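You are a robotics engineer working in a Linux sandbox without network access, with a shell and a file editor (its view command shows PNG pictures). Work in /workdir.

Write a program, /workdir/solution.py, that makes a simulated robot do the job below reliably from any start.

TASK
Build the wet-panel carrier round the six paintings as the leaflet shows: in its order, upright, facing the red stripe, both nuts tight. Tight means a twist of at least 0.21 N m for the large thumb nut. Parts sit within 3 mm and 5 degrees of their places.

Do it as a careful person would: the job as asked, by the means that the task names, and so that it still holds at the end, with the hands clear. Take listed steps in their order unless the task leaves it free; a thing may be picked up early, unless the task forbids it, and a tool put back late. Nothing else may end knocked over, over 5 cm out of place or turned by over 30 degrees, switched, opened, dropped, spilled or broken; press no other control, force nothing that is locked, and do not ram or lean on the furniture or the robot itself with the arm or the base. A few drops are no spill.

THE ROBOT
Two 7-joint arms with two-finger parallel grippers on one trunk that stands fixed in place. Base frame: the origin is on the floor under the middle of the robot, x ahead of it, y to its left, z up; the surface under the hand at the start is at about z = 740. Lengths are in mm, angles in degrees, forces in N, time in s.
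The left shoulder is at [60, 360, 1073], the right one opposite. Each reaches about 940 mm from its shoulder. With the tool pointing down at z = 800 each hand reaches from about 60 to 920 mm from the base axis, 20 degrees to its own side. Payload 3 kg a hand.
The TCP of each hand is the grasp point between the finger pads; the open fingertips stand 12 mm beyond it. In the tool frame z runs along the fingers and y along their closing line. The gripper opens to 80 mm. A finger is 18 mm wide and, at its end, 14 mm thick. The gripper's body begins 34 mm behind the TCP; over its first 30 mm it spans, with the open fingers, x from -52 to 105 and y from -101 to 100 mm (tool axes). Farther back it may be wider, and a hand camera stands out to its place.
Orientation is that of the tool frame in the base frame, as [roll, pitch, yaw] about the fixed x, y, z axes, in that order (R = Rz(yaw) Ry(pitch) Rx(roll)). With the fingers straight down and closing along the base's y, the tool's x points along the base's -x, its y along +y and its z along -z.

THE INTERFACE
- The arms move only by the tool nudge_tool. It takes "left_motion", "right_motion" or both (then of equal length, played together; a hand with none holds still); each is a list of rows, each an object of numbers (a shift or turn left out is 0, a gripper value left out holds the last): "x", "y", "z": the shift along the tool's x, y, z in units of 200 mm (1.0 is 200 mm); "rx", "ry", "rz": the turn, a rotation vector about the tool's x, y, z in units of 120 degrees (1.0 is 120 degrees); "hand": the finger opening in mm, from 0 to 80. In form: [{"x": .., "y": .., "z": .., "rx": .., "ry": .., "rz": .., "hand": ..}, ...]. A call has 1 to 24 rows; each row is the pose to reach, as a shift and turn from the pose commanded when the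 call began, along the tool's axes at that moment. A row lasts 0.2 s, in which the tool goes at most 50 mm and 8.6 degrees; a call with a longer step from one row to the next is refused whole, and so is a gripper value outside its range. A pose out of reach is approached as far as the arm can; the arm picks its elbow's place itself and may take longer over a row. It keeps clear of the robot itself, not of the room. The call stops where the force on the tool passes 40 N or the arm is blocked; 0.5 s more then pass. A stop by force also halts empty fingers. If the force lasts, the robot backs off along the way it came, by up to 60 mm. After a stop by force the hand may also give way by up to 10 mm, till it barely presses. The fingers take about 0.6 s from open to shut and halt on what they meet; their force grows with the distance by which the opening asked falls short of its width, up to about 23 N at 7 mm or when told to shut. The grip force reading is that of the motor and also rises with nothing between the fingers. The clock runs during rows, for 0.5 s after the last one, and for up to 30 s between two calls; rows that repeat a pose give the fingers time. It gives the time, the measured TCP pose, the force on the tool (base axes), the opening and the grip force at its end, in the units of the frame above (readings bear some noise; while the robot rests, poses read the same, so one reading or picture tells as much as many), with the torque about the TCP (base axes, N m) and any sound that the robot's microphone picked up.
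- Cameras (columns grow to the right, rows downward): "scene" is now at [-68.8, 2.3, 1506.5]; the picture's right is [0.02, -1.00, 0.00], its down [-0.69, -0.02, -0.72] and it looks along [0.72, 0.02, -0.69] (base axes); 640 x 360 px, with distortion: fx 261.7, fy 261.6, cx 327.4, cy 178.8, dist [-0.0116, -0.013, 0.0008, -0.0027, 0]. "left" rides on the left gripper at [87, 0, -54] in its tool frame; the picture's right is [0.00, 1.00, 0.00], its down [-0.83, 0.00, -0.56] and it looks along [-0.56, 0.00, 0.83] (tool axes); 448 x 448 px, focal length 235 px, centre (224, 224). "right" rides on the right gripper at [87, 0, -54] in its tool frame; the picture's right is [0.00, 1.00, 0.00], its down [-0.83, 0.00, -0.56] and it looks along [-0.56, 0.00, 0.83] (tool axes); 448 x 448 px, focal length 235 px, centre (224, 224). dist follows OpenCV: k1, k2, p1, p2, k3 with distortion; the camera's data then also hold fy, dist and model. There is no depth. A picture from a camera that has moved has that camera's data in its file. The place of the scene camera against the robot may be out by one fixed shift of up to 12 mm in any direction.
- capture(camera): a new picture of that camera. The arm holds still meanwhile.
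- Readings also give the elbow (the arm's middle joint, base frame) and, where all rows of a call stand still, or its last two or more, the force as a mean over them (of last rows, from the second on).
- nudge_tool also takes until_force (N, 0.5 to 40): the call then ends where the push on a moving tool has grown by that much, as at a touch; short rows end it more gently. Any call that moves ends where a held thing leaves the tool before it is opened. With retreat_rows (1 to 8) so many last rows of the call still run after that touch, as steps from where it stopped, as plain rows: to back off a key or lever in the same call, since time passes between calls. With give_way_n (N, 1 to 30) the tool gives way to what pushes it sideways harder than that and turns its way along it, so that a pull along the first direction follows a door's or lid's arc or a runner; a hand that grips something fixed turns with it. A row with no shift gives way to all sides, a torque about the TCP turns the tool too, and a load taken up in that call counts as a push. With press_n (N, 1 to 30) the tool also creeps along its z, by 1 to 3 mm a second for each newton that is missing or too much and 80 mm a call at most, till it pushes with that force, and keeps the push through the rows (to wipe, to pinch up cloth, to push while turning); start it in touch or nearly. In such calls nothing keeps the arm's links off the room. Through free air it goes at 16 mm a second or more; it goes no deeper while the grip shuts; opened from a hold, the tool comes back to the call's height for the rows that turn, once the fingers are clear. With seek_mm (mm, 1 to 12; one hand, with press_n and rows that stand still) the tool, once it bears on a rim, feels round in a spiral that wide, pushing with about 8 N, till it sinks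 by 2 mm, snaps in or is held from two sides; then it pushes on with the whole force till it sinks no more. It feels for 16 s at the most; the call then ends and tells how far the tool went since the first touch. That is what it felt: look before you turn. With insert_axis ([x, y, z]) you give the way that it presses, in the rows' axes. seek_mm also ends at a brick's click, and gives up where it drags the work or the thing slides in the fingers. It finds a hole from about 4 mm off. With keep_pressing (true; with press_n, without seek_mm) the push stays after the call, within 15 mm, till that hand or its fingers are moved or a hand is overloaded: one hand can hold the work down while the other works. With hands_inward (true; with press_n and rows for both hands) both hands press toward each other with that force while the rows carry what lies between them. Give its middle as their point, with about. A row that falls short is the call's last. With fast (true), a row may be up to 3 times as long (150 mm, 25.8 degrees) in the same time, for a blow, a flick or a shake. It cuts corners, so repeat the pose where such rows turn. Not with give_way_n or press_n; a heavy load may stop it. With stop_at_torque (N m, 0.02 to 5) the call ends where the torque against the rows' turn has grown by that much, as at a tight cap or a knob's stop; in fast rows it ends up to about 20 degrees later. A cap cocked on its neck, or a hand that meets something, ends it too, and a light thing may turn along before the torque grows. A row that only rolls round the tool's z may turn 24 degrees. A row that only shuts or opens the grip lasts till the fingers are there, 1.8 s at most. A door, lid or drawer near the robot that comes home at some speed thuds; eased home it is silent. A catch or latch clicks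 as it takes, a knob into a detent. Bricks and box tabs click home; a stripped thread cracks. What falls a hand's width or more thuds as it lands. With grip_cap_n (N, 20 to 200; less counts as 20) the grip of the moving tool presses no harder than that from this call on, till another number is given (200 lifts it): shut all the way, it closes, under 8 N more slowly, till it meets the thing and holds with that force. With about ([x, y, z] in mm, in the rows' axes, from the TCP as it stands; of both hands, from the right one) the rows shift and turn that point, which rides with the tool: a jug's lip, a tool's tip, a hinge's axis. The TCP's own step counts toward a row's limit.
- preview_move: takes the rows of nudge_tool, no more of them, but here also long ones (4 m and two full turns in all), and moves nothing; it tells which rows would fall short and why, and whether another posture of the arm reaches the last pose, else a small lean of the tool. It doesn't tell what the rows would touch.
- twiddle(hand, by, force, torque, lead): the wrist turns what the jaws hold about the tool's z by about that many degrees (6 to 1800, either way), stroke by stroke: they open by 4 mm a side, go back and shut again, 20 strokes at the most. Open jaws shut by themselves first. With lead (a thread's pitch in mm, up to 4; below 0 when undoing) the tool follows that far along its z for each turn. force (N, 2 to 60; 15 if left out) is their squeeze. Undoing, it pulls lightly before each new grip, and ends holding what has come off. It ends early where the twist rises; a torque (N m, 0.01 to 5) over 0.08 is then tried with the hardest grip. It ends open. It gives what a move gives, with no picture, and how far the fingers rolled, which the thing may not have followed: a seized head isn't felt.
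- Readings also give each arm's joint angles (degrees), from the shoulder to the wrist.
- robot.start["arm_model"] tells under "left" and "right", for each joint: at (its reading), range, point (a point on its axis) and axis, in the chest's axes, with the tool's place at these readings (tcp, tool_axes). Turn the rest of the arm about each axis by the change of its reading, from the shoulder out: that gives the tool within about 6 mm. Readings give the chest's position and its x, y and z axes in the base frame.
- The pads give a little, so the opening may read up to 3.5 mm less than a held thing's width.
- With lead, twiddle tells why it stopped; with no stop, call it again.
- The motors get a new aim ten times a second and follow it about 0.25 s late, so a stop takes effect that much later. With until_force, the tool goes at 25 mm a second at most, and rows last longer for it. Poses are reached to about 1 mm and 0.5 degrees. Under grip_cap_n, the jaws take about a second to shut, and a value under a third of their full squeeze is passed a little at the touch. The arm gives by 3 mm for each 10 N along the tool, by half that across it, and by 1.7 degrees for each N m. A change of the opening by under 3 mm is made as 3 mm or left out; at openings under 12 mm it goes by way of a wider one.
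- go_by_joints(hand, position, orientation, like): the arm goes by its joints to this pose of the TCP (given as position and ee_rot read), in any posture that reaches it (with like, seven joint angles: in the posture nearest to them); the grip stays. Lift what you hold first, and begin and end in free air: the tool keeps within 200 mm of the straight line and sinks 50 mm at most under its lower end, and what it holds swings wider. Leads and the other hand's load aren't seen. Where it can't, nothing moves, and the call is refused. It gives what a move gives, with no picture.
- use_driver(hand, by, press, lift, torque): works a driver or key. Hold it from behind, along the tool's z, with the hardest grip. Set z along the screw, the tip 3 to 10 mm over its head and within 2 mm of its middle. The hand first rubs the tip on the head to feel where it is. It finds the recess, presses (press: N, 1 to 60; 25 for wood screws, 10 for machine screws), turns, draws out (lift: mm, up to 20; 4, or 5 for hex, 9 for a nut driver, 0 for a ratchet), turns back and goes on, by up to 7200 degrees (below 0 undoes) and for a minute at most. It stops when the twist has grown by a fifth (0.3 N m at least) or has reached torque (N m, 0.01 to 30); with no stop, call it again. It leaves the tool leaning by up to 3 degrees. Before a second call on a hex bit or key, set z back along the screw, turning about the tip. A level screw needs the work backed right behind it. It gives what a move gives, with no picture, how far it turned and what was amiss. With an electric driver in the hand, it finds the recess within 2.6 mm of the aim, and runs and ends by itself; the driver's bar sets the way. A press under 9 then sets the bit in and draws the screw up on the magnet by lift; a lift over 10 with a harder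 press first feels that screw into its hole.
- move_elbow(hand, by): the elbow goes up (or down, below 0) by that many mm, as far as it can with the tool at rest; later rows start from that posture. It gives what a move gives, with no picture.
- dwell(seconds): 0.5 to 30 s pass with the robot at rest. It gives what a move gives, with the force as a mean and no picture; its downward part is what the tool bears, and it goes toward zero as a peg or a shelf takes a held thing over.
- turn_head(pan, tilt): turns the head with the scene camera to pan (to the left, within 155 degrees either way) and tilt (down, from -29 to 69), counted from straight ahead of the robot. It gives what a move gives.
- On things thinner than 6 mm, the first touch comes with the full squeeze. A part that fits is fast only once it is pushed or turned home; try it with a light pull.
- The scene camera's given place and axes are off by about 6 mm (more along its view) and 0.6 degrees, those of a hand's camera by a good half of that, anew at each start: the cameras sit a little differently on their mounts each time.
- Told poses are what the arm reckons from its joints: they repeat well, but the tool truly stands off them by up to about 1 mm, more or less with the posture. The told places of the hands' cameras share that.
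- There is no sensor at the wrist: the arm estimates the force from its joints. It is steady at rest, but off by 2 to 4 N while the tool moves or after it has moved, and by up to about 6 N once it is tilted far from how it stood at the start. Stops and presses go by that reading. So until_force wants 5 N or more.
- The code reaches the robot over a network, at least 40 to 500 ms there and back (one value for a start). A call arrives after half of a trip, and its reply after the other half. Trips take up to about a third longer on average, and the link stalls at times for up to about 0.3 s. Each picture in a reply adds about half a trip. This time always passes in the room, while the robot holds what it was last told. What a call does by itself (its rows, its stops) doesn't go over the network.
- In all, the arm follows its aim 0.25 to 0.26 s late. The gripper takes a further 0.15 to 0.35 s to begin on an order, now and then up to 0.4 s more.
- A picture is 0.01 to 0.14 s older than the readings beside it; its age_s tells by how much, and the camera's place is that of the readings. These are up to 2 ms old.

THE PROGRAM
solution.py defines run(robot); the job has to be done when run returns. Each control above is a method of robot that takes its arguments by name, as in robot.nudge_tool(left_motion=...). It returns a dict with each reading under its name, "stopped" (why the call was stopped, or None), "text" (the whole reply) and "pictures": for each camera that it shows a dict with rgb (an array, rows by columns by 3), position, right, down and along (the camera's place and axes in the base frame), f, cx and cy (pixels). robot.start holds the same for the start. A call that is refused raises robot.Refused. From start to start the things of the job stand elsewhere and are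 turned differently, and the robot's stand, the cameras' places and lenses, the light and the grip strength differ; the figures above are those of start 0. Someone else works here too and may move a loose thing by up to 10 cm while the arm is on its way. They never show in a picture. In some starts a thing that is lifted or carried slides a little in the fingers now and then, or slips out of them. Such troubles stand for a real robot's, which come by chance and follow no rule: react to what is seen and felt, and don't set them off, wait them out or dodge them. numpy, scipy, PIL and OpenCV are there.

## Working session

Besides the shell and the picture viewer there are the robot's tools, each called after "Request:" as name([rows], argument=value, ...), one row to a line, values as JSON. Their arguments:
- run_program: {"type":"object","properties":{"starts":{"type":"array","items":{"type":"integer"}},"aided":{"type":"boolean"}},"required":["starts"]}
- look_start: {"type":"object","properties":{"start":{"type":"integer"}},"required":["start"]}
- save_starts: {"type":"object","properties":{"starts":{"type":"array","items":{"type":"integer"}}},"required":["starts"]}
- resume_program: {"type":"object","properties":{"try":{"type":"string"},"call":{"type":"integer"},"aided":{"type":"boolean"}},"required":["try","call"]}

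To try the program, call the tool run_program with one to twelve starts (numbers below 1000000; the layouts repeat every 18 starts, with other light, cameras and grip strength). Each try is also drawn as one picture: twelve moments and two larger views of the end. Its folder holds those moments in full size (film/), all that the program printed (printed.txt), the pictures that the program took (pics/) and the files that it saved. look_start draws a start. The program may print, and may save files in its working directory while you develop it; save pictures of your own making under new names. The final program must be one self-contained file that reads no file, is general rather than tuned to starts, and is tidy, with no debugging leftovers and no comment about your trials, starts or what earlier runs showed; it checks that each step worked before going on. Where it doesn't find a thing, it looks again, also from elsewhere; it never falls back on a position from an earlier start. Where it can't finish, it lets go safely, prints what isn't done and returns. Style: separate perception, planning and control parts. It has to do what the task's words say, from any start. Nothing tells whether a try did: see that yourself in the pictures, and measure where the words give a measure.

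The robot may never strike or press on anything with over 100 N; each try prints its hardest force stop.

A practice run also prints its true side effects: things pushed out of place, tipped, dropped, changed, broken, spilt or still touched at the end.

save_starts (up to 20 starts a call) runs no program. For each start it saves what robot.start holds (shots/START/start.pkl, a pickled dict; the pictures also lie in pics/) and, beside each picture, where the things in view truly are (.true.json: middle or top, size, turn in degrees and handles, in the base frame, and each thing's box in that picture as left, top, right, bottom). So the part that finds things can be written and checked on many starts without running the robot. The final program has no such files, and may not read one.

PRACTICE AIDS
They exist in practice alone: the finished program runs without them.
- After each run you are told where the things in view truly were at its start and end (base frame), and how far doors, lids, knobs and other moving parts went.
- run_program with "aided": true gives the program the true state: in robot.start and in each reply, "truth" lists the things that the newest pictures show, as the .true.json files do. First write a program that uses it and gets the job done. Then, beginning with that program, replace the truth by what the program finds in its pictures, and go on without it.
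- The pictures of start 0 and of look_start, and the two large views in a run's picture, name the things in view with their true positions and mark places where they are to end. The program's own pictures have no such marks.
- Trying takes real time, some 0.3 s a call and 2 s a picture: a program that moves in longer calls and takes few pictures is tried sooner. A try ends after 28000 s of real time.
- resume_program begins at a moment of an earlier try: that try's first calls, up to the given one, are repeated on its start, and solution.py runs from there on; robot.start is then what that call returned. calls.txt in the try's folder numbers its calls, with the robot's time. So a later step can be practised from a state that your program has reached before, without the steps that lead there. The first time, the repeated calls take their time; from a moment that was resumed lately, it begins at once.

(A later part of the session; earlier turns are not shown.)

View /workdir/tmp/m1.png

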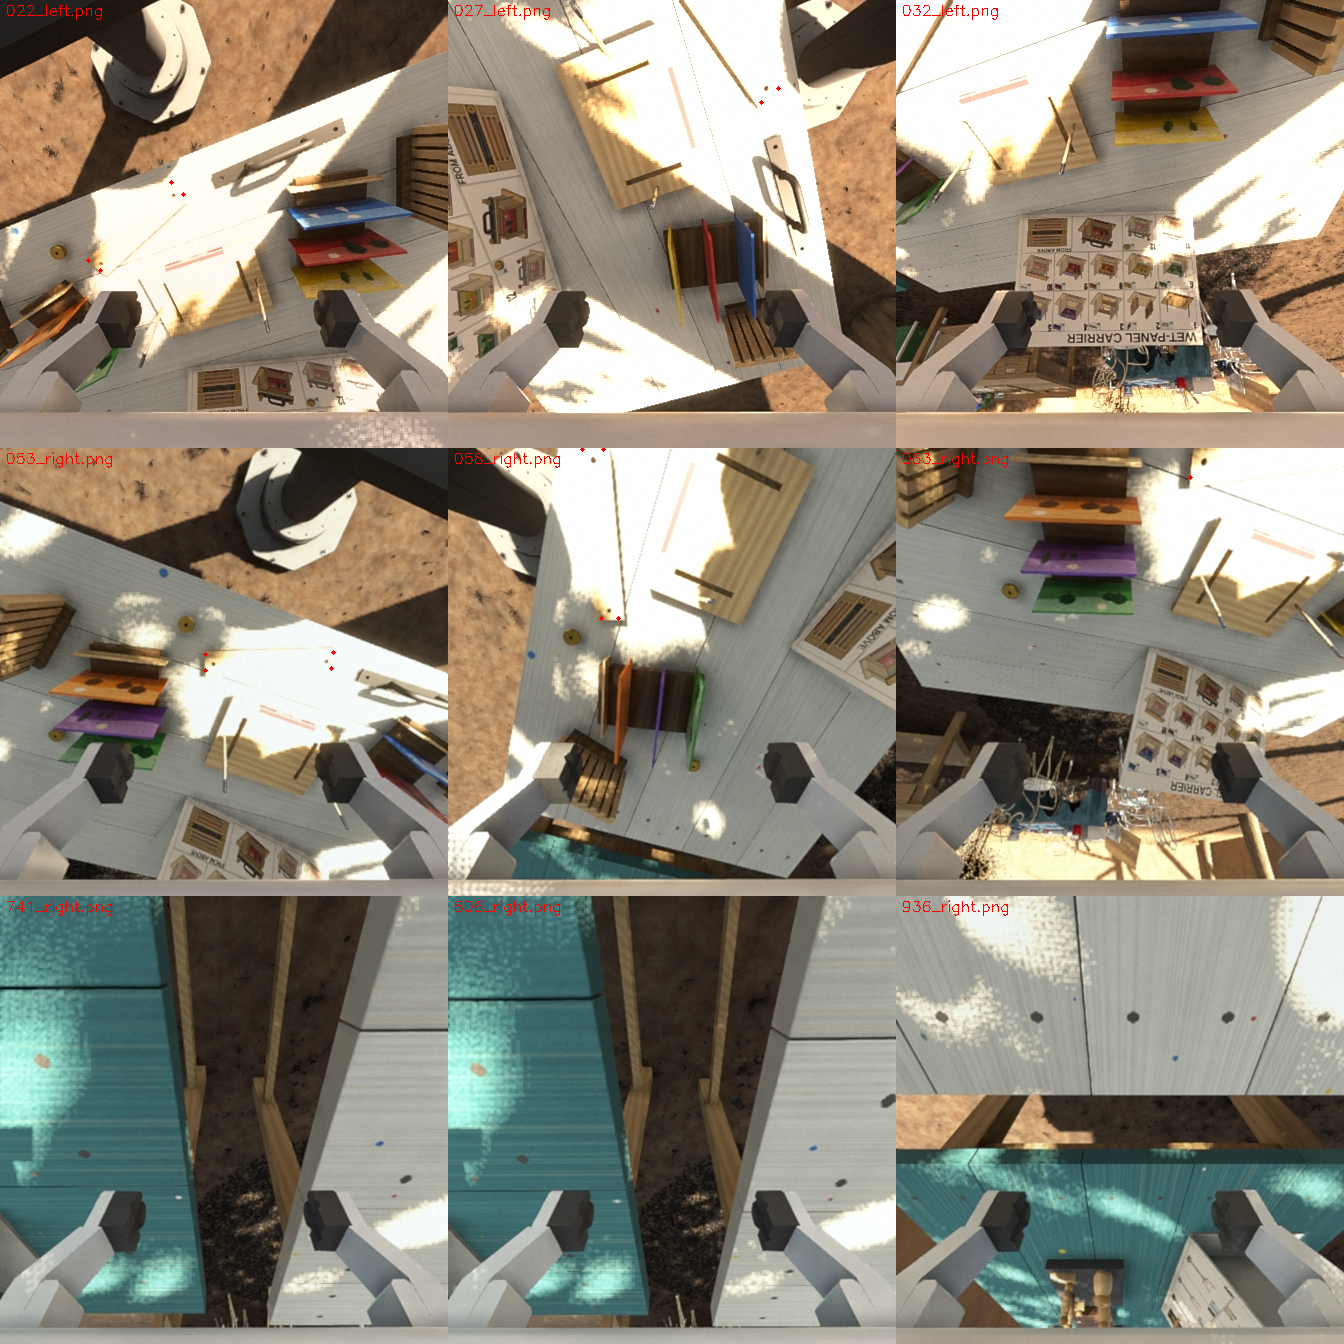

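```bash
cd /workdir; sed -n 1,400p src/c_finding.py
```

```text
# =====================================================================================
# Perception: finding the things on the table
# =====================================================================================

class Overhead:
    """What several views agree on at a given height, as maps seen from above.

    A cell holds a level edge's strength times the cosine and sine of twice its direction,
    so that clutter cancels out, and how far it stands out by the warm colour of wood.
    """

    CELL = 3.0

    def __init__(self, views, area, known, farthest=750.0):
        self.views, self.low, self.farthest = views, np.array(area[0], float), farthest
        self.count = np.ceil((np.array(area[1]) - self.low) / self.CELL).astype(int)
        self.masks = [uncovered(view, known).astype(np.float32) for view in views]
        self.levels = {}

    def level(self, height):
        if height not in self.levels:
            xs, ys = np.meshgrid(*[low + (np.arange(2 * count) - 0.5) * self.CELL / 2
                                   for low, count in zip(self.low, self.count)], indexing="ij")
            points = np.stack([xs, ys, np.full(xs.shape, TABLE + height)], -1)
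            total, weights = 0.0, 0.6
            for view, mask in zip(self.views, self.masks):
                pixels, depth = view.project(points)
                distance = np.linalg.norm(points - view.eye[:3, 3], axis=-1)
                weight = view.sample(pixels, mask) * view.shows(pixels) * np.clip((self.farthest - distance) / 250, 0, 1)
                total = total + weight[..., None] * self._features(view.sample(pixels), depth / view.focal[0])
                weights = weights + weight
            agreed = cv2.resize((total / weights[..., None]).astype(np.float32), tuple(self.count[::-1]),
                                interpolation=cv2.INTER_AREA)
            edges, warm = agreed[..., :2], np.maximum(agreed[..., 2] - 0.3, 0)
            self.levels[height] = np.dstack([cv2.GaussianBlur(edges, (0, 0), 0.6) - 0.7 * cv2.GaussianBlur(edges, (0, 0), 3.5),
                                             cv2.GaussianBlur(warm, (0, 0), 1.0) - cv2.GaussianBlur(warm, (0, 0), 9.0)])
        return self.levels[height]

    def _features(self, image, pixel_size):
        smooth = cv2.GaussianBlur(image @ OPPONENT, (0, 0), 0.7)
        along_x, along_y = (cv2.Sobel(smooth, cv2.CV_32F, *order, scale=0.125) for order in ((0, 1), (1, 0)))
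        xx, yy, xy = ((a * b).sum(-1) for a, b in ((along_x, along_x), (along_y, along_y), (along_x, along_y)))
        light = np.abs(smooth[..., 0]) + 25
        contrast = np.sqrt((xx + yy) * 150 / light) * pixel_size / (self.CELL / 2)
        strength = sureness(contrast / 1.6) / (xx + yy + 1e-6)
        return np.dstack([(yy - xx) * strength, -2 * xy * strength, np.clip(smooth[..., 1] / light * 6 - 0.5, 0, 1)])

    def likely_poses(self, group, count, yaws, rest=frame()):
        """The poses at which a group of parts fits best, the best first. rest is how it lies over a point of the table."""
        marks = landmarks(group, rest)
        pad = int(np.linalg.norm(marks[:, :2], axis=1).max() / self.CELL) + 2
        maps = {height: np.pad(self.level(height), ((pad, pad), (pad, pad), (0, 0))) for height in set(marks[:, 2])}
        peaks = []
        for yaw in yaws:
            cells = np.round(apply(frame(yaw=yaw), marks[:, :3])[:, :2] / self.CELL).astype(int) + pad
            score, answers = np.zeros(self.count, np.float32), {}
            for (i, j), (height, direction) in zip(cells, marks[:, 2:]):
                if (height, direction) not in answers:
                    twice = np.radians(2 * (direction + yaw))
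                    answers[height, direction] = maps[height] @ np.float32(Z if direction < 0 else [np.cos(twice), np.sin(twice), 0])
                score += answers[height, direction][i:i + self.count[0], j:j + self.count[1]]
            tops = np.argwhere(score >= cv2.dilate(score, np.ones((7, 7), np.uint8)))
            tops = tops[np.argsort(-score[tuple(tops.T)])[:count]]
            peaks += [(score[i, j], *(self.low + np.array([i, j]) * self.CELL), yaw) for i, j in tops]
        chosen = []
        for _, *peak in sorted(peaks, reverse=True):
            if all(np.hypot(peak[0] - x, peak[1] - y) > 14 or abs(wrap(peak[2] - yaw)) > 15 for x, y, yaw in chosen):
                chosen.append(peak)
            if len(chosen) == count:
                break
        return [frame(x, y, TABLE, yaw) @ rest for x, y, yaw in chosen]


def uncovered(view, parts):
    """The pixels of a view that show neither the fingers nor one of the parts."""
    mask = np.zeros(view.free.shape, np.uint8)
    for part in parts:
        for box in part.shape.boxes if part.kind == "leaflet" else part.shape.hull:
            pixels, depth = view.project(apply(part.world(view.tools), box_corners(box)))
            if depth.min() > 20:
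                cv2.fillConvexPoly(mask, cv2.convexHull(np.round(pixels).astype(np.int32)), 1)
    return view.free & (cv2.dilate(mask, np.ones((3, 3), np.uint8)) == 0)


WOOD = {"wall": list(itertools.product([0], np.linspace(-70, 70, 13), (20, 64, WALL_HEIGHT))),
        "stand": list(itertools.product((-15, 15), np.linspace(-58, 58, 9), [STAND_HEIGHT])),
        "bar": list(itertools.product(np.linspace(-108, 108, 9), (-16, 16), [BAR_HEIGHT]))}


def landmarks(group, rest):
    """What shows of a group from above: x, y, height and an edge's direction, or -1 for wood."""
    placed = [(rest @ inverse(group[0].world()) @ part.world(), part) for part in group]

    def covered(points):
        return any(crosses(apply(inverse(pose), points), 500 * pose[2:3, :3] + 1e-6, part.shape.boxes).any() for pose, part in placed)

    marks = []
    for pose, part in placed:
        marks += [(*apply(pose, point), -1) for point in WOOD.get(part.kind, ()) if tilt_of(pose) < 1]
        for piece in part.shape.pieces:
            along = pose[:3, :3] @ piece[3:6]
            if abs(along[2]) < 0.4 and (piece[6] > 6.2 or part.kind != "wall"):
                across = unit(np.cross(along, Z))
                middle = apply(pose, piece[:3]) + piece[10] * across
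                if not covered(middle + [[-1.5], [1.5]] * across + (2 + abs(piece[10])) * Z):
                    marks.append((*middle, np.round(np.degrees(np.arctan2(along[1], along[0]))) % 180))
    return np.round(np.array(marks) / [1, 1, 4, 1]) * [1, 1, 4, 1]


def new_group(kind):
    """A thing as it stands at the start: the part that is on the table, followed by those that it holds."""
    base = Part(kind, frame(z=TABLE))
    if kind == "stand":
        return [base, Part("wall", frame(z=STAND_HEIGHT), base)]
    if kind == "rack":
        return [base] + [Part("painting" if slot else "guard", frame(0, y, SLOT_FLOOR), base) for slot, y in enumerate(SLOT_Y)]
    return [base]


VIEW_SLACK = (0.5, 0.5, 0.5, 0.06, 0.06, 0.06)
TURNS = {"nut": [0], "rack": range(0, 360, 4), "leaflet": range(-130, -49, 2)}


def sliding(part, shift=3.0, turn=2.0):
    """How far the six values of a part that stands on the table may be off."""
    return shift, shift, 0, 0, 0, turn * (part.kind != "nut")


def group_support(views, scene, group):
    """How well the views bear out a group of parts; its weakest member counts half."""
    shares = []
    for part in group:
        share, amount = support(views, scene, part)
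        shares.append((share * amount + 0.3 * 5) / (amount + 5))
    return (np.mean(shares) + min(shares)) / 2


def place_camera(camera, views):
    """Finds where a camera sits on its hand from the wide open fingers. That leaves it free only to swing about them."""
    own, tips = [copy.copy(view) for view in views if view.camera is camera], Part("fingertips", np.eye(4), camera.name)
    for view in own:
        view.free = np.ones_like(view.free)
    camera.pose, camera.slack = np.eye(4), MOUNT_SLACK
    for span, step in ((12, 1.0), (2, 0.4)):
        search(own, [tips], tips, (span, span, span, 0, 0, 0), [step] * 6)
    refine(own, [tips], {tips: (2, 2, 2, 0.05, 0.05, 0.05)})
    if support(own, [tips], tips)[0] > FOUND:
        camera.pose, camera.slack = inverse(tips.pose), (0, 0, 0, *MOUNT_SLACK[3:])


def calibrate(views, scene, tolerances):
    """Fits the cameras' mounts together with the things that stand on the table."""
    freedoms = {part: sliding(part, 4, 3) for part in scene if part.parent is None}
    freedoms.update({view.camera: view.camera.slack for view in views})
    refine(views, scene, freedoms, tolerances=tolerances)


def find_floor(views, area):
    """Finds the floor with cameras that aren't calibrated yet, and calibrates them on it."""
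    floor, cameras, answers = Part("floor", frame(z=TABLE)), {view.camera for view in views}, []
    for camera in cameras:
        place_camera(camera, views)
    placed = {camera: camera.pose for camera in cameras}
    for floor.pose in Overhead(views, area, []).likely_poses([floor], 3, range(0, 180, 4)):
        for camera in cameras:
            camera.pose = placed[camera]
        calibrate(views, [floor], (7, 5, 4, 3, 2, 1))
        answers.append((group_support(views, [floor], [floor]), floor.pose, {camera: camera.pose for camera in cameras}))
    DEBUG.append(("floor", [a[:2] for a in answers]))  #dbg
    share, floor.pose, mounts = max(answers, key=lambda answer: answer[0])
    for camera in cameras:
        camera.pose = mounts[camera]
    return floor, share


def locate(group, views, known, overhead, tries=4):
    """Puts a group of parts where the views bear it out best, clear of the known ones. Returns that support."""
    base, scene, answers = group[0], known + group, [(0.0, group[0].pose)]
    taken = Solids.of_parts([part for part in known if part.holder is None])
    flips = (0, 180) if base.kind == "stand" else (0,)
    for pose in overhead.likely_poses(group, 60, TURNS.get(base.kind, range(0, 180, 4))):
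        for flip in flips:
            base.pose = pose @ frame(yaw=flip)
            if Solids.of_parts(group).gap_to(taken) > -5:
                search(views, scene, base, sliding(base, 6, 4), (1.2, 1.2, 1, 1, 1, 1))
                refine(views, scene, {base: sliding(base)}, tolerances=(1.5, 1.0))
                answers.append((group_support(views, scene, group), base.pose))
        if len(answers) > tries * len(flips) and max(share for share, _ in answers) > 0.62:
            break
    DEBUG.append((base.kind, answers[1:]))  #dbg
    share, base.pose = max(answers, key=lambda answer: answer[0])
    return share


def colours_at(views, scene, part, points):
    """The colours of points of a part in each view that shows them, and nan in the others."""
    colours = []
    for view in views:
        spots = apply(part.world(view.tools), points)
        pixels, depth = view.project(spots)
        shown = view.shows(pixels) & ~hidden(spots, view, scene) & (depth > 30) & (depth < 750)
        colours.append(np.where(shown[:, None], view.sample(pixels[None])[0], np.nan))
    return np.array(colours)


def known_mean(values, default=0.0):
    values = values[np.isfinite(values)]
    return values.mean() if len(values) > 5 else default


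def stripe_lead(views, scene, floor):
    """How much more a band stands out as red from the wood beside it where the stripe should be than at the opposite edge."""
    redness = {}
    for y in (-78, -69, 69, 78):
        red, green, blue = colours_at(views, scene, floor, [(x, y, FLOOR_TOP + 0.5) for x in range(-50, 51, 5)]).T
        redness[y] = (red - green) / (np.abs(red - blue) + 25)
    return known_mean(redness[-78] - redness[-69]) - known_mean(redness[78] - redness[69])


def groove_lead(views, scene, wall):
    """How much more the face that should be grooved is striped at the grooves' pitch than the other face."""
    depths = []
    for x in (8.3, -8.3):
        line = [(x, y, z) for z in (40, 60, 80, 100) for y in np.arange(-72, 72, 2.25)]
        light = np.log(colours_at(views, scene, wall, line).sum(2) + 30).reshape(len(views), 4, 8, 8)
        wave = (light * np.exp(2j * np.pi * np.arange(8) / 8)).mean(3).reshape(len(views), -1)
        depths.append(max(abs(known_mean(row)) for row in wave))
    return depths[0] - depths[1]


def facing(views, part, sign):
    """The views that look at one side of a panel from well off its plane."""
    return [view for view in views if sign * unit(apply(inverse(part.world(view.tools)), view.eye[:3, 3]))[1] > 0.2]


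def faces_backward(views, scene, painting):
    """Whether the side that should be painted is plain, while the other one shows a picture."""
    spreads = []
    for sign in (-1, 1):
        grid = [(x, 2.3 * sign, z) for x in range(-66, 67, 4) for z in range(56, 95, 4)]
        shown = [colours[colours.max(1) < 250] for colours in colours_at(facing(views, painting, sign), scene, painting, grid)]
        spreads.append([(colours / (colours.sum(1, keepdims=True) + 20)).std(0).sum() for colours in shown if len(colours) > 200])
    painting.spreads = spreads  #dbg
    return all(spreads) and max(spreads[0]) < 0.028 and min(spreads[1]) > 2.5 * max(spreads[0])


HUES = {"purple": (285, 30), "blue": (216, 20), "green": (108, 28), "yellow": (47, 9), "orange": (27, 7), "red": (5, 9)}


def hue_shares(views, scene, painting):
    """How much of each of the hues a painting shows. Its top edge, where others shine on it least, counts half."""
    edge = colours_at(views, scene, painting, [(x, 0, PAINTING_HEIGHT + 0.3) for x in range(-70, 71, 2)])
    faces = [colours_at(facing(views, painting, sign), scene, painting,
                        [(x, 2.3 * sign, z) for x in range(-68, 69, 4) for z in range(60, 97, 6)]) for sign in (-1, 1)]
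    hues, weights = [], []
    for group in ([edge], faces):
        colours = np.nan_to_num(np.concatenate([np.zeros((1, 3))] + [some.reshape(-1, 3) for some in group]))
        hue, saturation, value = cv2.cvtColor(np.float32(colours[None] / 255), cv2.COLOR_RGB2HSV)[0].T
        weight = np.clip(saturation - 0.12, 0, 0.4) * np.minimum(value * 3, 1)
        hues.append(hue)
        weights.append(weight / (weight.sum() + 3))
    hue, weight = np.concatenate(hues), np.concatenate(weights)
    return {name + " painting": np.exp(-0.5 * (wrap(hue - middle) / width) ** 2) @ weight / (weight.sum() + 0.1)
            for name, (middle, width) in HUES.items()}


def name_paintings(views, scene, paintings):
    """Names the paintings after their colours. Returns how much of its colour the faintest one shows."""
    shares = [list(hue_shares(views, scene, painting).values()) for painting in paintings]
    rows, columns = linear_sum_assignment(-np.log(np.array(shares) + 0.02))
    for row, column in zip(rows, columns):
        paintings[row].name = list(HUES)[column] + " painting"
    DEBUG.append(("colours", np.array(shares)))  #dbg
    return np.array(shares)[rows, columns].min()


WORK_AREA = ((300, -740), (1020, 740))
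THINGS = ("rack", "rack", "handle", "bar", "stand", "stand", "nut", "nut")
FOUND = 0.55


def turn_round(part):
    part.pose = part.pose @ frame(yaw=180)


def read_details(views, parts):
    """Settles what the outlines leave open: the sides of the stripe, the grooves and the pictures, and the colours.

    Returns whether the stripe and the colours were plain to see.
    """
    floor = next(part for part in parts if part.kind == "floor")
    if stripe_lead(views, parts, floor) < 0:
        turn_round(floor)
    for part in parts:
        if part.kind == "wall" and groove_lead(views, parts, part) < -0.08:
            turn_round(part)
        if part.kind == "painting" and faces_backward(views, parts, part):
            turn_round(part)
    clearness = name_paintings(views, parts, [part for part in parts if part.kind == "painting"])
    DEBUG.append(("details", stripe_lead(views, parts, floor), clearness))  #dbg
    return stripe_lead(views, parts, floor) > 0.08 and clearness > 0.15


def first_scene(views):
    """All the things of the job as the views show them, and the names of those that they leave in doubt."""
    floor, share = find_floor(views, WORK_AREA)
    parts, doubts = [floor], [] if share >= FOUND else ["floor"]
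    for kind in THINGS:
        group = new_group(kind)
        share = locate(group, views, parts, Overhead(views, WORK_AREA, parts))
        if share < FOUND:
            doubts.append(kind)
            continue
        parts += group
        if kind != "nut":
            calibrate(views, parts, (2, 1))
    if not doubts and not read_details(views, parts):
        doubts.append("colours")
    leaflet, middle = new_group("leaflet"), floor.pose[:2, 3]
    if locate(leaflet, views, parts, Overhead(views, (middle + (100, -450), middle + (560, 450)), parts, 1000)) > 0.45:
        parts += leaflet
    return parts, doubts


def table_area(views, parts):
    """The corners of a rectangle that is all table, and the x of the table's front edge if that shows.

    The rectangle is that round the parts, widened toward the table's edges.
    """
    corners = np.concatenate([apply(part.world(), box_corners(np.array(part.shape.bounds)))[:, :2]
                              for part in parts if part.kind != "leaflet"])
    inner = np.array([corners.min(0), corners.max(0)])
    area, front = inner.copy(), None
    for side, axis in ((0, 0), (0, 1), (1, 1)):
        outward, strip = 2 * side - 1, inner.copy()
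        strip[:, axis] = np.sort(inner[side, axis] + outward * np.array([-15, 285]))
        lines = Overhead(views, strip, parts).level(0)[..., 0] * (2 * axis - 1)
        places = strip[0, axis] + Overhead.CELL * np.flatnonzero(np.percentile(lines, 35, axis=1 - axis) > 0.15)
        if len(places):
            edge = places[outward * places < (outward * places).min() + 8].mean()
            area[side, axis] = outward * max(outward * edge - 17, outward * inner[side, axis])
            front = edge if axis == 0 else front
    return area, front


def bases_of(parts):
    return [part for part in parts if part.parent is None and part.kind != "leaflet"]


def group_of(parts, base):
    return [base] + [part for part in parts if part.base is base and part is not base]


def refind(views, parts, base):
    """Fits a thing on the table anew, with all that it bears, if the views show it near its place. Returns their support."""
    pose = base.pose
    search(views, parts, base, sliding(base, 9, 5), (1.2, 1.2, 1, 1, 1, 1))
    refine(views, parts, {base: sliding(base)}, tolerances=(1.5, 1.0))
    share, amount = support(views, parts, *group_of(parts, base))
    DEBUG.append(("follow", base.kind, share))  #dbg
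    if share < FOUND or amount < 8:
        base.pose = pose
    return share * (base.pose is not pose)


def follow_up(views, parts):
    """Fits the known things anew, and looks all over for those that have gone or fit poorly. Returns the ones not found."""
    shares = {base: refind(views, parts, base) for base in bases_of(parts)}
    gone = [base for base in shares if not shares[base] and (len(group_of(parts, base)) > 1 or base.kind not in ("rack", "stand"))]
    for base in gone + [base for base in shares if base.kind in SMALL and 0 < shares[base] < 0.68]:
        group, pose = group_of(parts, base), base.pose
        known = [part for part in parts if part.base is not base and part.base not in gone]
        locate(group, views, known, Overhead(views, WORK_AREA, known))
        share, amount = support(views, known + group, *group)
        DEBUG.append(("follow", "located", share, amount))  #dbg
        if share < max(FOUND, shares[base] + 0.05, 0.5 + 4 / max(amount, 1)):
            base.pose = pose
            continue
        gone = [thing for thing in gone if thing is not base]
        if base.kind == "floor" and stripe_lead(views, parts, base) < 0:
            turn_round(base)
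    return gone


# =====================================================================================
# Perception: finding what has fallen
# =====================================================================================

# The ways in which a part that has fallen may lie, and the heights of the table, the holders and the carrier under it.
ATTITUDES = {"painting": [frame(roll=roll) for roll in (0, 20, 40, 60, 77, 90)] + [frame(pitch=8, roll=90)],
             "guard": [frame(roll=roll) for roll in (0, 30, 60, 90)] + [frame(pitch=8, roll=90)],
             "wall": [frame(pitch=pitch) for pitch in (0, 81, 90, 99, -81, -90, -99)],
             "bar": [frame(), frame(roll=180)], "handle": [frame(), frame(roll=100)],
             "nut": [frame(), frame(roll=180)] + [frame(yaw=yaw, roll=90) for yaw in range(0, 360, 45)]}
LEVELS = (0, 18)
ANYHOW = (6, 6, 6, 6, 6, 4)
Guess = namedtuple("Guess", "gain share parent pose")
```

```bash
cd /workdir; cat dev/h.py; sed -n 400,553p src/c_finding.py
```

```text
"""offline helpers"""
import pickle, glob, os, sys
import numpy as np
_src = ''.join(open(f).read() for f in sorted(glob.glob('/workdir/src/[a-z]_*.py')))
def note(*a): pass
exec(compile(_src, 'all', 'exec'), globals())
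from PIL import Image, ImageDraw
np.set_printoptions(precision=2, suppress=True, linewidth=200)

def tool_from(rd, h):
    T = frame(*rd[h + '_position'], *rd[h + '_ee_rot'][::-1]); return T

def load_shots(run, cams=None):
    cams = cams or {n: Camera(n) for n in ('left', 'right', 'scene')}
    S = pickle.load(open(f'{run}/shots.pkl', 'rb')); V = []
    for tag, cam, rep in S:
        rd = rep.get('readings')
        tools = {h: tool_from(rd, h) if rd else frame(0, 0, 3000) for h in HANDS}
        gaps = {h: rd[h + '_finger_gap'] if rd else 80 for h in HANDS}
        v = View(cams[cam], rep['pictures'][cam], tools, gaps); v.tag = tag; v.truth = rep.get('truth'); V.append(v)
    return V, cams

def scene_from_truth(T):
    kinds = {'carrier floor': 'floor', 'grooved end wall': 'wall', 'plywood guard': 'guard', 'landscape painting': 'painting', 'clamping bar': 'bar', 'carrying handle': 'handle', 'large thumb nut': 'nut'}
    out = []; seen = set()
    for t in T:
        key = (t['name'], tuple(t['centre']))
        if t['name'] not in kinds or key in seen: continue
        seen.add(key); k = kinds[t['name']]
        z = t['foot_top_z'][0] + (TENON if k == 'wall' else 0)
        p = Part(k, frame(t['centre'][0], t['centre'][1], z, t['yaw'])); out.append(p)
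        if k == 'wall': out.append(Part('stand', frame(t['centre'][0], t['centre'][1], TABLE, t['yaw'])))
        if k == 'guard': out.append(Part('rack', p.pose @ frame(0, -SLOT_Y[0], -SLOT_FLOOR)))
    return out

def overlay(view, scene, parts=None, scale=2, crop=None, found=True):
    im = np.clip(view.rgb, 0, 255).astype(np.uint8).copy()
    edge = cv2.Canny((view.free * 255).astype(np.uint8), 50, 100) > 0
    im[edge] = (255, 0, 255)
    im = cv2.resize(im, None, fx=scale, fy=scale, interpolation=cv2.INTER_CUBIC)
    parts = scene if parts is None else parts
    if parts:
        e = Edges(view, parts, scene, 3)
        if len(e.pixel):
            f, s = e.nearest(np.zeros(len(e.pixel)), 1.0)
            for p, n, ff, ss, w in zip(e.pixel, e.normal, f, s, e.weight):
                t = np.array([n[1], -n[0]]) * 2.0
                ok = ss > 0.4 and abs(ff) < 0.9
                col = (0, 255, 0) if ok else (255, 0, 0) if ss > 0.4 else (0, 0, 255)
                if w <= 0.151: col = (0, 255, 255)
                a, b = ((p - t + .5) * scale - .5) * 16, ((p + t + .5) * scale - .5) * 16
                cv2.line(im, tuple(a.astype(int).tolist()), tuple(b.astype(int).tolist()), col, 1, cv2.LINE_AA, 4)
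    if view.camera.name != 'scene': im = im[::-1, ::-1]
    if crop: im = im[crop[1] * scale:crop[3] * scale, crop[0] * scale:crop[2] * scale]
    return np.ascontiguousarray(im)

def mosaic(ims, out, cols=2, labels=None):
    h = max(i.shape[0] for i in ims); w = max(i.shape[1] for i in ims)
    M = np.zeros((h * ((len(ims) + cols - 1) // cols), w * cols, 3), np.uint8)
    for j, i in enumerate(ims):
        i = np.ascontiguousarray(i)
        if labels: cv2.putText(i, str(labels[j]), (4, 14), cv2.FONT_HERSHEY_SIMPLEX, 0.5, (255, 255, 0), 1, cv2.LINE_AA)
        M[h * (j // cols):h * (j // cols) + i.shape[0], w * (j % cols):w * (j % cols) + i.shape[1]] = i
    Image.fromarray(M).save(out)

def desc(T):
    e = Rotation.from_matrix(T[:3, :3]).as_euler('xyz', degrees=True)
    return '(%.1f %.1f %.1f | yaw %.2f p %.2f r %.2f)' % (*T[:3, 3], e[2], e[1], e[0])

def edge_report(views, scene, part, select, axis, tol=2.5, label=''):
    """least-squares offset (mm) along a local axis of the pieces chosen by select(local points, normals)"""
    A = []; B = []
    for v in views:
        e = Edges(v, [part], scene, 8)
        if not len(e.pixel): continue
        f, s = e.nearest(np.zeros(len(e.pixel)), tol)
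        J = e.jacobian(e.misfit()[1], part)[:, :3]
        ax = axis(e.local) if callable(axis) else np.array(axis, float)
        j = (J * ax).sum(1)
        m = select(e.local) & (s > 0.5) & (e.weight > 0.16) & (abs(j) > 0.5 * np.linalg.norm(J, axis=1))
        A += list(j[m]); B += list(f[m])
    A = np.array(A); B = np.array(B)
    if len(A): print('%-22s n=%3d median %.2f  iqr %.2f' % (label, len(A), np.median(B / A), np.subtract(*np.percentile(B / A, [75, 25]))))
    else: print(label, 'none')

def truth_scene(start):
    from truth import things
    return scene_from_truth(things(start % 18))

def load_state(path, cams):
    d = pickle.load(open(path, 'rb')); sc = [Part(k, p, par, n) for k, p, par, n in d['parts']]
    for p in sc:
        if isinstance(p.parent, int): p.parent = sc[p.parent]
    for k, p in d['cams'].items(): cams[k].pose = newcal(p, path)
    return sc

def plan_view(scene, extra=(), k=0.33, title=''):
    """top view; x up, y left"""
    im = np.full((int(800 * k), int(1400 * k), 3), 255, np.uint8)
    px = lambda P: np.c_[(740 - P[:, 1]) * k, (1080 - P[:, 0]) * k]
    col = dict(floor=(200, 120, 0), wall=(150, 80, 0), guard=(200, 160, 60), painting=(0, 0, 255), bar=(0, 160, 0), handle=(0, 0, 0), nut=(255, 0, 0), stand=(160, 160, 160), rack=(160, 160, 160), leaflet=(200, 0, 200))
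    def draw(pose, boxes, c):
        for b in boxes: cv2.polylines(im, [cv2.convexHull((px(apply(pose, box_corners(b))) * 8).astype(np.int32))], True, c, 1, cv2.LINE_AA, 3)
    for h in HANDS: cv2.circle(im, tuple(px(shoulder(h)[None])[0].astype(int).tolist()), int(800 * k), (200, 220, 255), 1)
    for p in scene:
        draw(p.world(), p.shape.hull, col[p.kind])
        if p.kind == 'floor': draw(p.world(), [np.array([(-60, -80, 0), (60, -76, 1.)])], (255, 0, 0))
    for pose, boxes, c in extra: draw(pose, boxes, c)
    cv2.putText(im, title, (4, 14), cv2.FONT_HERSHEY_SIMPLEX, 0.45, (0, 0, 0), 1, cv2.LINE_AA)
    im[-1] = im[:, -1] = 128
    return im

def survey_run(i): return f'/workdir/runs/{33 if i < 9 else 34:03d}_start{i}'

def calibrated(i):
    V,cams=load_shots(survey_run(i))
    for n,p in pickle.load(open(f'/workdir/tmp/cal{i}.pkl','rb')).items(): cams[n].pose=p
    return V,cams,truth_scene(i)

def scene(i):
    """true layout with parents and names"""
    sc=truth_scene(i)
    for p,n in zip([p for p in sc if p.kind=='painting'],('purple','blue','green','yellow','orange','red')): p.name=n+' painting'
    for p in sc:
        for kinds,base in ((('wall',),'stand'),(('guard','painting'),'rack')):
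            if p.kind in kinds: p.attach(min([b for b in sc if b.kind==base],key=lambda b:np.linalg.norm(b.pose[:3,3]-p.pose[:3,3])))
    sc.append(Part('leaflet',frame(990,117,TABLE,-86) if i==11 else pickle.load(open(f'/workdir/tmp/leaf{i}.pkl','rb'))))
    return sc

def _attach(self, parent, tools=None):
    pose = self.world(tools); self.parent, self.pose = parent, np.eye(4); self.pose = inverse(self.world(tools)) @ pose
Part.attach = _attach

def clean_views(run, calls, gaps=None, cams=None):
    """views of a clean run, by call number; the other hand counts as parked"""
    import json
    run = '/workdir/runs/' + run
    cams = cams or {n: Camera(n) for n in HANDS}
    caps = [int(l.split()[0]) for l in open(run + '/calls.txt') if 'capture' in l]
    F = sorted([f for f in glob.glob(run + '/pics/*.png') if not f.split('/')[-1].startswith('000')], key=lambda f: int(f.split('/')[-1].split('_')[0]))
    M = dict(zip(caps, F)); V = []
    for k, c in enumerate(caps[:calls] if isinstance(calls, int) else calls):
        pic = json.load(open(M[c][:-3] + 'json')); pic['rgb'] = np.array(Image.open(M[c]).convert('RGB'))
        g = gaps[k] if gaps else 80
        V.append(View(cams[M[c].split('_')[-1][:-4]], pic, dict(PARK), {h: g for h in HANDS}))
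    return V, cams

def assembled(pose, nuts=1):
    fl = Part('floor', pose); sc = [fl]
    for name, places in LEAFLET:
        kind = name.split()[-1]
        for seats in places[:nuts if kind == 'nut' else 9]: sc.append(Part(kind, seats[0], fl, name))
    return sc

def newcal(p, path='/runs/072_'):
    return CAMERA_MOUNT @ p @ inverse(CAMERA_MOUNT) if int(path.split('/runs/')[1][:3]) <= 72 else p


def middle_of(part):
    return apply(part.world(), np.mean(part.shape.bounds, axis=0))


def glimpse(view, point):
    """How large things at a point appear in a view; 0 if it doesn't show the point."""
    pixel, depth = view.project(point[None])
    return float(view.shows(pixel, 25)[0]) / np.linalg.norm(point - view.eye[:3, 3]) * (depth[0] > 30)


def best_views(views, point, count=6):
    return sorted(views, key=lambda view: -glimpse(view, point))[:count]


def holder_places(parts, part):
    """The free places that a part may have dropped into, each as a holder and a pose on it."""
    places = [(floor_of(parts), raised(seats[0], (THREAD_START - NUT_SEAT) * (name == "nut")))
              for name, step in LEAFLET if name == part.name for seats in step]
    if part.kind == "wall":
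        places += [(stand, frame(z=STAND_HEIGHT, yaw=yaw)) for stand in of_kind(parts, "stand") for yaw in (0, 180)]
    if part.kind in PANELS:
        places += [(rack, frame(0, y, SLOT_FLOOR)) for rack in of_kind(parts, "rack") for y in SLOT_Y]
    return [(holder, pose) for holder, pose in places
            if not any(thing is not part and thing.parent is holder and np.abs(thing.pose - pose)[1:3, 3].max() < 10
                       and (thing.kind in PANELS or abs(thing.pose[0, 3] - pose[0, 3]) < 10) for thing in parts)]


def at_rest(part, others):
    """Whether a part lies on the table or on the other solids, and not in them. A slab that slants has to lean on them."""
    solids = Solids([(part.pose, part.shape.boxes)])
    height, gap = solids.lowest() - TABLE, solids.gap_to(others)
    slants = part.kind in SLABS and np.abs(part.pose[2, :3]).max() < np.cos(np.radians(8))
    slack = NUT_COLLAR / 2 if part.kind == "nut" else 4
    return height > -slack and gap > -9 and (gap < 4 or height < slack and not slants)


def wood_share(views, scene, slab):
    """How much of a slab's faces has the warm colour of wood, leaving out what the sun bleaches."""
    middle, width, half, height = SLABS[slab.kind]
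    grid = itertools.product(np.linspace(-0.9, 0.9, 13) * width, (-half - 0.3, half + 0.3), np.linspace(-0.7, 0.7, 5) * height)
    red, _, blue = colours_at(views, scene, slab, apply(middle, list(grid))).T
    return known_mean(np.clip((red - blue) / (red + blue + 20) * 12 - 0.8, 0, 1)[blue < 200], 1.0)


def weigh(views, parts, part, bonus=0.0):
    """The guess that a part is where it is put; its gain tells how much better the views are explained with it than without."""
    others = [thing for thing in parts if thing is not part]
    near = [thing for thing in others if np.linalg.norm(middle_of(thing) - middle_of(part)) < 220]
    gain = evidence(views, parts, part, *near) - (evidence(views, others, *near) if near else 0)
    if part.kind == "painting":
        gain -= 400 * max(0.2 - hue_shares(views, parts, part)[part.name], 0)
    elif part.kind in SLABS:
        gain -= 120 * max(0.6 - wood_share(views, parts, part), 0)
    return Guess(gain + bonus, support(views, parts, part)[0], part.parent, part.pose)


def holder_guesses(views, parts, part):
    for part.parent, pose in holder_places(parts, part):
        for shift in range(-40, 41, 20) if part.parent.kind == "rack" else [0]:
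            part.pose = pose @ frame(x=shift)
            near = best_views(views, middle_of(part))
            if part.parent.kind == "rack":
                search(near, parts, part, (10, 0, 0, 5, 0, 0), (1, 1, 1, 0.5, 1, 1))
            refine(near, parts, {part: (0.7, 0.7, 0.2, 0.7, 0.3, 0.3)}, tolerances=(1.5, 1.0))
            yield weigh(near, parts, part, 10)


def free_guesses(views, parts, part, spot, span, expected):
    """Guesses for a part that lies anyhow within a span of a spot, among them the pose that it is expected at.

    A panel that was stood on the table most likely still stands there.
    """
    others = Solids((thing.world(), thing.shape.boxes) for thing in parts if thing is not part)
    overhead = Overhead(best_views(views, np.r_[spot, TABLE], 8), (spot - span, spot + span), [])
    part.parent, poses = None, [expected]
    for attitude, level in itertools.product(ATTITUDES[part.kind], LEVELS):
        rest = raised(attitude, level - Solids([(attitude, part.shape.boxes)]).lowest())
        likely = overhead.likely_poses([part], 40, TURNS.get(part.kind, range(0, 360, 4)), rest)
        poses += [pose for pose in likely if Solids([(pose, part.shape.boxes)]).gap_to(others) > -12][:5]
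    stood = part.kind in PANELS and np.allclose(expected[2], (0, 0, 1, TABLE), atol=0.02)
    for pose in poses:
        part.pose = pose
        near = best_views(views, middle_of(part))
        refine(near, parts, {part: ANYHOW}, tolerances=(4, 3, 2, 1))
        apart = all(np.linalg.norm(middle_of(thing) - middle_of(part)) > 8 for thing in parts if thing is not part)
        if apart and at_rest(part, others):
            yield weigh(near, parts, part, 35 * (stood and pose is expected))


def sky_lead(views, scene, painting):
    """How much paler the side that should be painted is along its top than along its foot; nan if it doesn't show."""
    paleness = []
    for heights in (range(78, 95, 4), range(18, 35, 4)):
        strip = [(x, -2.3, z) for x in range(-66, 67, 4) for z in heights]
        colours = colours_at(facing(views, painting, -1), scene, painting, strip).reshape(-1, 3)
        paleness.append(known_mean(colours.min(1) / (colours.max(1) + 5), np.nan))
    return paleness[0] - paleness[1]


def choose_twin(views, parts, panel, expected):
    """Of the four poses of a panel that have the same outline, takes the one that its picture and its past suggest."""
    middle, answers = frame(z=panel.shape.bounds[1][2] / 2), []
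    for panel.pose in [panel.pose @ middle @ turn @ inverse(middle)
                       for turn in (frame(), frame(yaw=180), frame(roll=180), frame(pitch=180))]:
        likeness = (np.sum(panel.world()[:3, :3] * expected[:3, :3]) - 1) / 2
        lead = np.nan_to_num(sky_lead(views, parts, panel), nan=0.08) if panel.kind == "painting" else panel.world()[2, 2]
        answers.append((lead + 0.06 * likeness, panel.pose))
    DEBUG.append(("twins", [a[0] for a in answers]))  #dbg
    panel.pose = max(answers, key=lambda answer: answer[0])[1]


def levelled(part, axis):
    """A loose part's pose, turned about its middle till an axis of its own is vertical."""
    up, middle = part.pose[:3, :3] @ axis * np.sign(part.pose[2, :3] @ axis), middle_of(part)
    turn = unit(np.cross(up, Z) + 1e-12) * np.degrees(np.arccos(min(up[2], 1.0)))
    return from_twist(np.r_[middle, turn]) @ frame(*-middle) @ part.pose


def on_table(part, pose):
    return raised(pose, TABLE - Solids([(pose, part.shape.boxes)]).lowest())


def find_fallen(views, parts, part, expected, spots, span):
    """Looks for a part in the free holders and round the spots, one after the other. False if it isn't found."""
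    before, ends = (part.parent, part.pose), (part.world(), expected)
    found = list(holder_guesses(views, parts, part))
    for spot in spots:
        found += free_guesses(views, parts, part, spot, span, expected)
        if any(guess.share > 0.78 and guess.gain > 45 for guess in found):
            break
    DEBUG.append(("fallen", sorted(found, key=lambda guess: -guess.gain)))  #dbg

    def credit(guess):
        place = Part(part.kind, guess.pose, guess.parent).world()
        return guess.gain - max(min(np.linalg.norm((place - end)[:2, 3]) for end in ends) - 120, 0) / 15

    best = max(found, key=credit, default=None)
    if best is None or credit(best) < (8 if part.kind == "nut" else 15) or best.share < 0.45:
        part.parent, part.pose = before
        return False
    part.parent, part.pose = best.parent, best.pose
    if part.kind in PANELS:
        choose_twin(best_views(views, middle_of(part)), parts, part, expected)
    steepest = np.eye(3)[np.argmax(np.abs(part.pose[2, :3]))]
    if part.parent is None and abs(part.pose[2, :3] @ steepest) > np.cos(np.radians(3.5)):
        part.pose = levelled(part, steepest)
        if abs(on_table(part, part.pose) - part.pose)[2, 3] < 3:
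            part.pose = on_table(part, part.pose)
    return True


DEBUG = []  #dbg
```

```bash
cd /workdir; grep -n "def bar_shape" -B2 -A22 src/a_model.py | head -80; grep -n "class Shape" -A70 src/a_model.py; ls dev | tr '\n' ' '
```

```text
210-
211-
212:def bar_shape():
213-    shape = Shape().block(-116, 116, -24, 24, BAR_PAD, BAR_HEIGHT).solid((-60, -18, 0), (60, 18, BAR_PAD))
214-    for side in (-1, 1):
215-        shape.circle(side * ROD_X, 0, BAR_HEIGHT, 3.8, 8)
216-    return shape
217-
218-
219-def handle_shape():
220-    """Little but the plate's ends tells where the handle lies along its length, so they count several times."""
221-    shape = Shape().solid((-116, -13, 0), (116, 13, PLATE_HEIGHT)).rectangle(-116, 116, -13, 13, PLATE_HEIGHT)
222-    axis = GRIP_HEIGHT
223-    shape.round_bar((-34, 0, axis), (34, 0, axis), GRIP_RADIUS).solid((-50, -4.9, axis - 4.9), (50, 4.9, axis + 4.9))
224-    for side in (-1, 1):
225-        shape.edge((-116, side * 13, 0), (116, side * 13, 0)).circle(side * ROD_X, 0, PLATE_HEIGHT, 3.8, 8)
226-        for _ in range(3):
227-            shape.edge((side * 116, -13, PLATE_HEIGHT), (side * 116, 13, PLATE_HEIGHT))
228-        shape.solid((side * 44, -6, PLATE_HEIGHT), (side * 57, 6, axis))
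229-    return shape.within(shape.boxes[0], ((-57, -7, 0), (57, 7, HANDLE_HEIGHT)))
230-
231-
232-def nut_shape():
233-    """A knurled disc on a collar."""
234-    shape = Shape().solid((-5, -5, 0), (5, 5, NUT_COLLAR))
89:class Shape:
90-    """A part as solid boxes, which hide things, and short pieces of edge, which show in pictures.
91-
92-    A piece has a middle, a direction, a length, the way to its darker side if that is
93-    known, and a radius if it is the axis of a round bar, of which the outline shows.
94-    """
95-
96-    PIECE = 11.0
97-
98-    def __init__(self):
99-        self.boxes = np.zeros((0, 2, 3))
100-        self.pieces = np.zeros((0, 11))
101-        self.outer = None
102-
103-    def solid(self, low, high):
104-        self.boxes = np.concatenate([self.boxes, [np.sort([low, high], axis=0)]])
105-        return self
106-
107-    def edge(self, start, end, dark=(0, 0, 0), radius=0.0):
108-        start, end = np.array(start, float), np.array(end, float)
109-        length = np.linalg.norm(end - start)
110-        count = int(np.ceil(length / self.PIECE))
111-        rows = [np.r_[start + (end - start) * (i + 0.5) / count, (end - start) / length, length / count, dark, radius]
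112-                for i in range(count)]
113-        self.pieces = np.vstack([self.pieces, rows])
114-        return self
115-
116-    def outline(self, corners, dark_inside=False):
117-        corners = np.array(corners, float)
118-        for start, end in zip(corners, np.roll(corners, -1, axis=0)):
119-            self.edge(start, end, unit(corners.mean(0) - (start + end) / 2) * dark_inside)
120-        return self
121-
122-    def rectangle(self, x0, x1, y0, y1, z, dark_inside=False):
123-        return self.outline([(x0, y0, z), (x1, y0, z), (x1, y1, z), (x0, y1, z)], dark_inside)
124-
125-    def circle(self, x, y, z, radius, count, dark_inside=False):
126-        angles = np.arange(count) * 2 * np.pi / count
127-        reach = radius * (1 + 1 / np.cos(np.pi / count)) / 2
128-        return self.outline([(x + reach * np.cos(a), y + reach * np.sin(a), z) for a in angles], dark_inside)
129-
130-    def block(self, x0, x1, y0, y1, z0, z1):
131-        self.solid((x0, y0, z0), (x1, y1, z1))
132-        self.rectangle(x0, x1, y0, y1, z0).rectangle(x0, x1, y0, y1, z1)
133-        for x, y in itertools.product((x0, x1), (y0, y1)):
134-            self.edge((x, y, z0), (x, y, z1))
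135-        return self
136-
137-    def round_bar(self, start, end, radius):
138-        return self.edge(start, end, radius=radius).edge(start, end, radius=-radius)
139-
140-    def within(self, *boxes):
141-        """Sets the boxes that a hand has to keep clear of, where they differ from the solid ones."""
142-        self.outer = np.array(boxes, float)
143-        return self
144-
145-    @property
146-    def hull(self):
147-        return self.boxes if self.outer is None else self.outer
148-
149-    @property
150-    def bounds(self):
151-        return self.boxes[:, 0].min(0), self.boxes[:, 1].max(0)
152-
153-
154-# Each part has its origin in the middle of the face that it stands on. The floor's stripe and the
155-# painted side of a panel look along -y, the grooves of a wall along +x.
156-FLOOR_TOP = 15.0
157-ROD_X, ROD_TOP = 101.0, 153.0
158-WALL_X = 77.6
159-WALL_HEIGHT, TENON = 108.0, 9.0
__pycache__ cont.py e1.py e10.py e11.py e12.py e13.py e14.py e15.py e16.py e17.py e18.py e19.py e2.py e3.py e4.py e5.py e50.py e51.py e52.py e53.py e6.py e60.py e61.py e62.py e63.py e7.py e70.py e71.py e72.py e73.py e74.py e75.py e76.py e77.py e8.py e9.py ed.py fall.py final.py h.py hd.py hs.py k1.py lg.sh lib0.py mk.sh mo.py mp.py n.sh nofasten.py ov.py par.sh r.sh sh.py sheet.py show.py sv.py t1.py t10.py t100.py t101.py t102.py t103.py t104.py t105.py t106.py t107.py t108.py t109.py t11.py t110.py t111.py t112.py t113.py t114.py t115.py t116.py t117.py t118.py t119.py t12.py t120.py t121.py t122.py t123.py t124.py t125.py t13.py t130.py t131.py t132.py t133.py t134.py t135.py t136.py t137.py t138.py t139.py t14.py t140.py t141.py t142.py t143.py t15.py t150.py t151.py t152.py t153.py t154.py t16.py t160.py t161.py t162.py t163.py t164.py t165.py t166.py t167.py t168.py t169.py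 t17.py t170.py t171.py t172.py t173.py t174.py t18.py t19.py t2.py t20.py t21.py t22.py t23.py t24.py t25.py t26.py t27.py t28.py t29.py t3.py t30.py t4.py t40.py t41.py t42.py t43.py t44.py t45.py t5.py t50.py t51.py t52.py t6.py t60.py t61.py t62.py t63.py t64.py t65.py t66.py t7.py t70.py t71.py t72.py t73.py t74.py t75.py t76.py t77.py t78.py t79.py t8.py t80.py t81.py t82.py t83.py t84.py t9.py t90.py t91.py t92.py t93.py truth.py two.sh x.py y.py 
```

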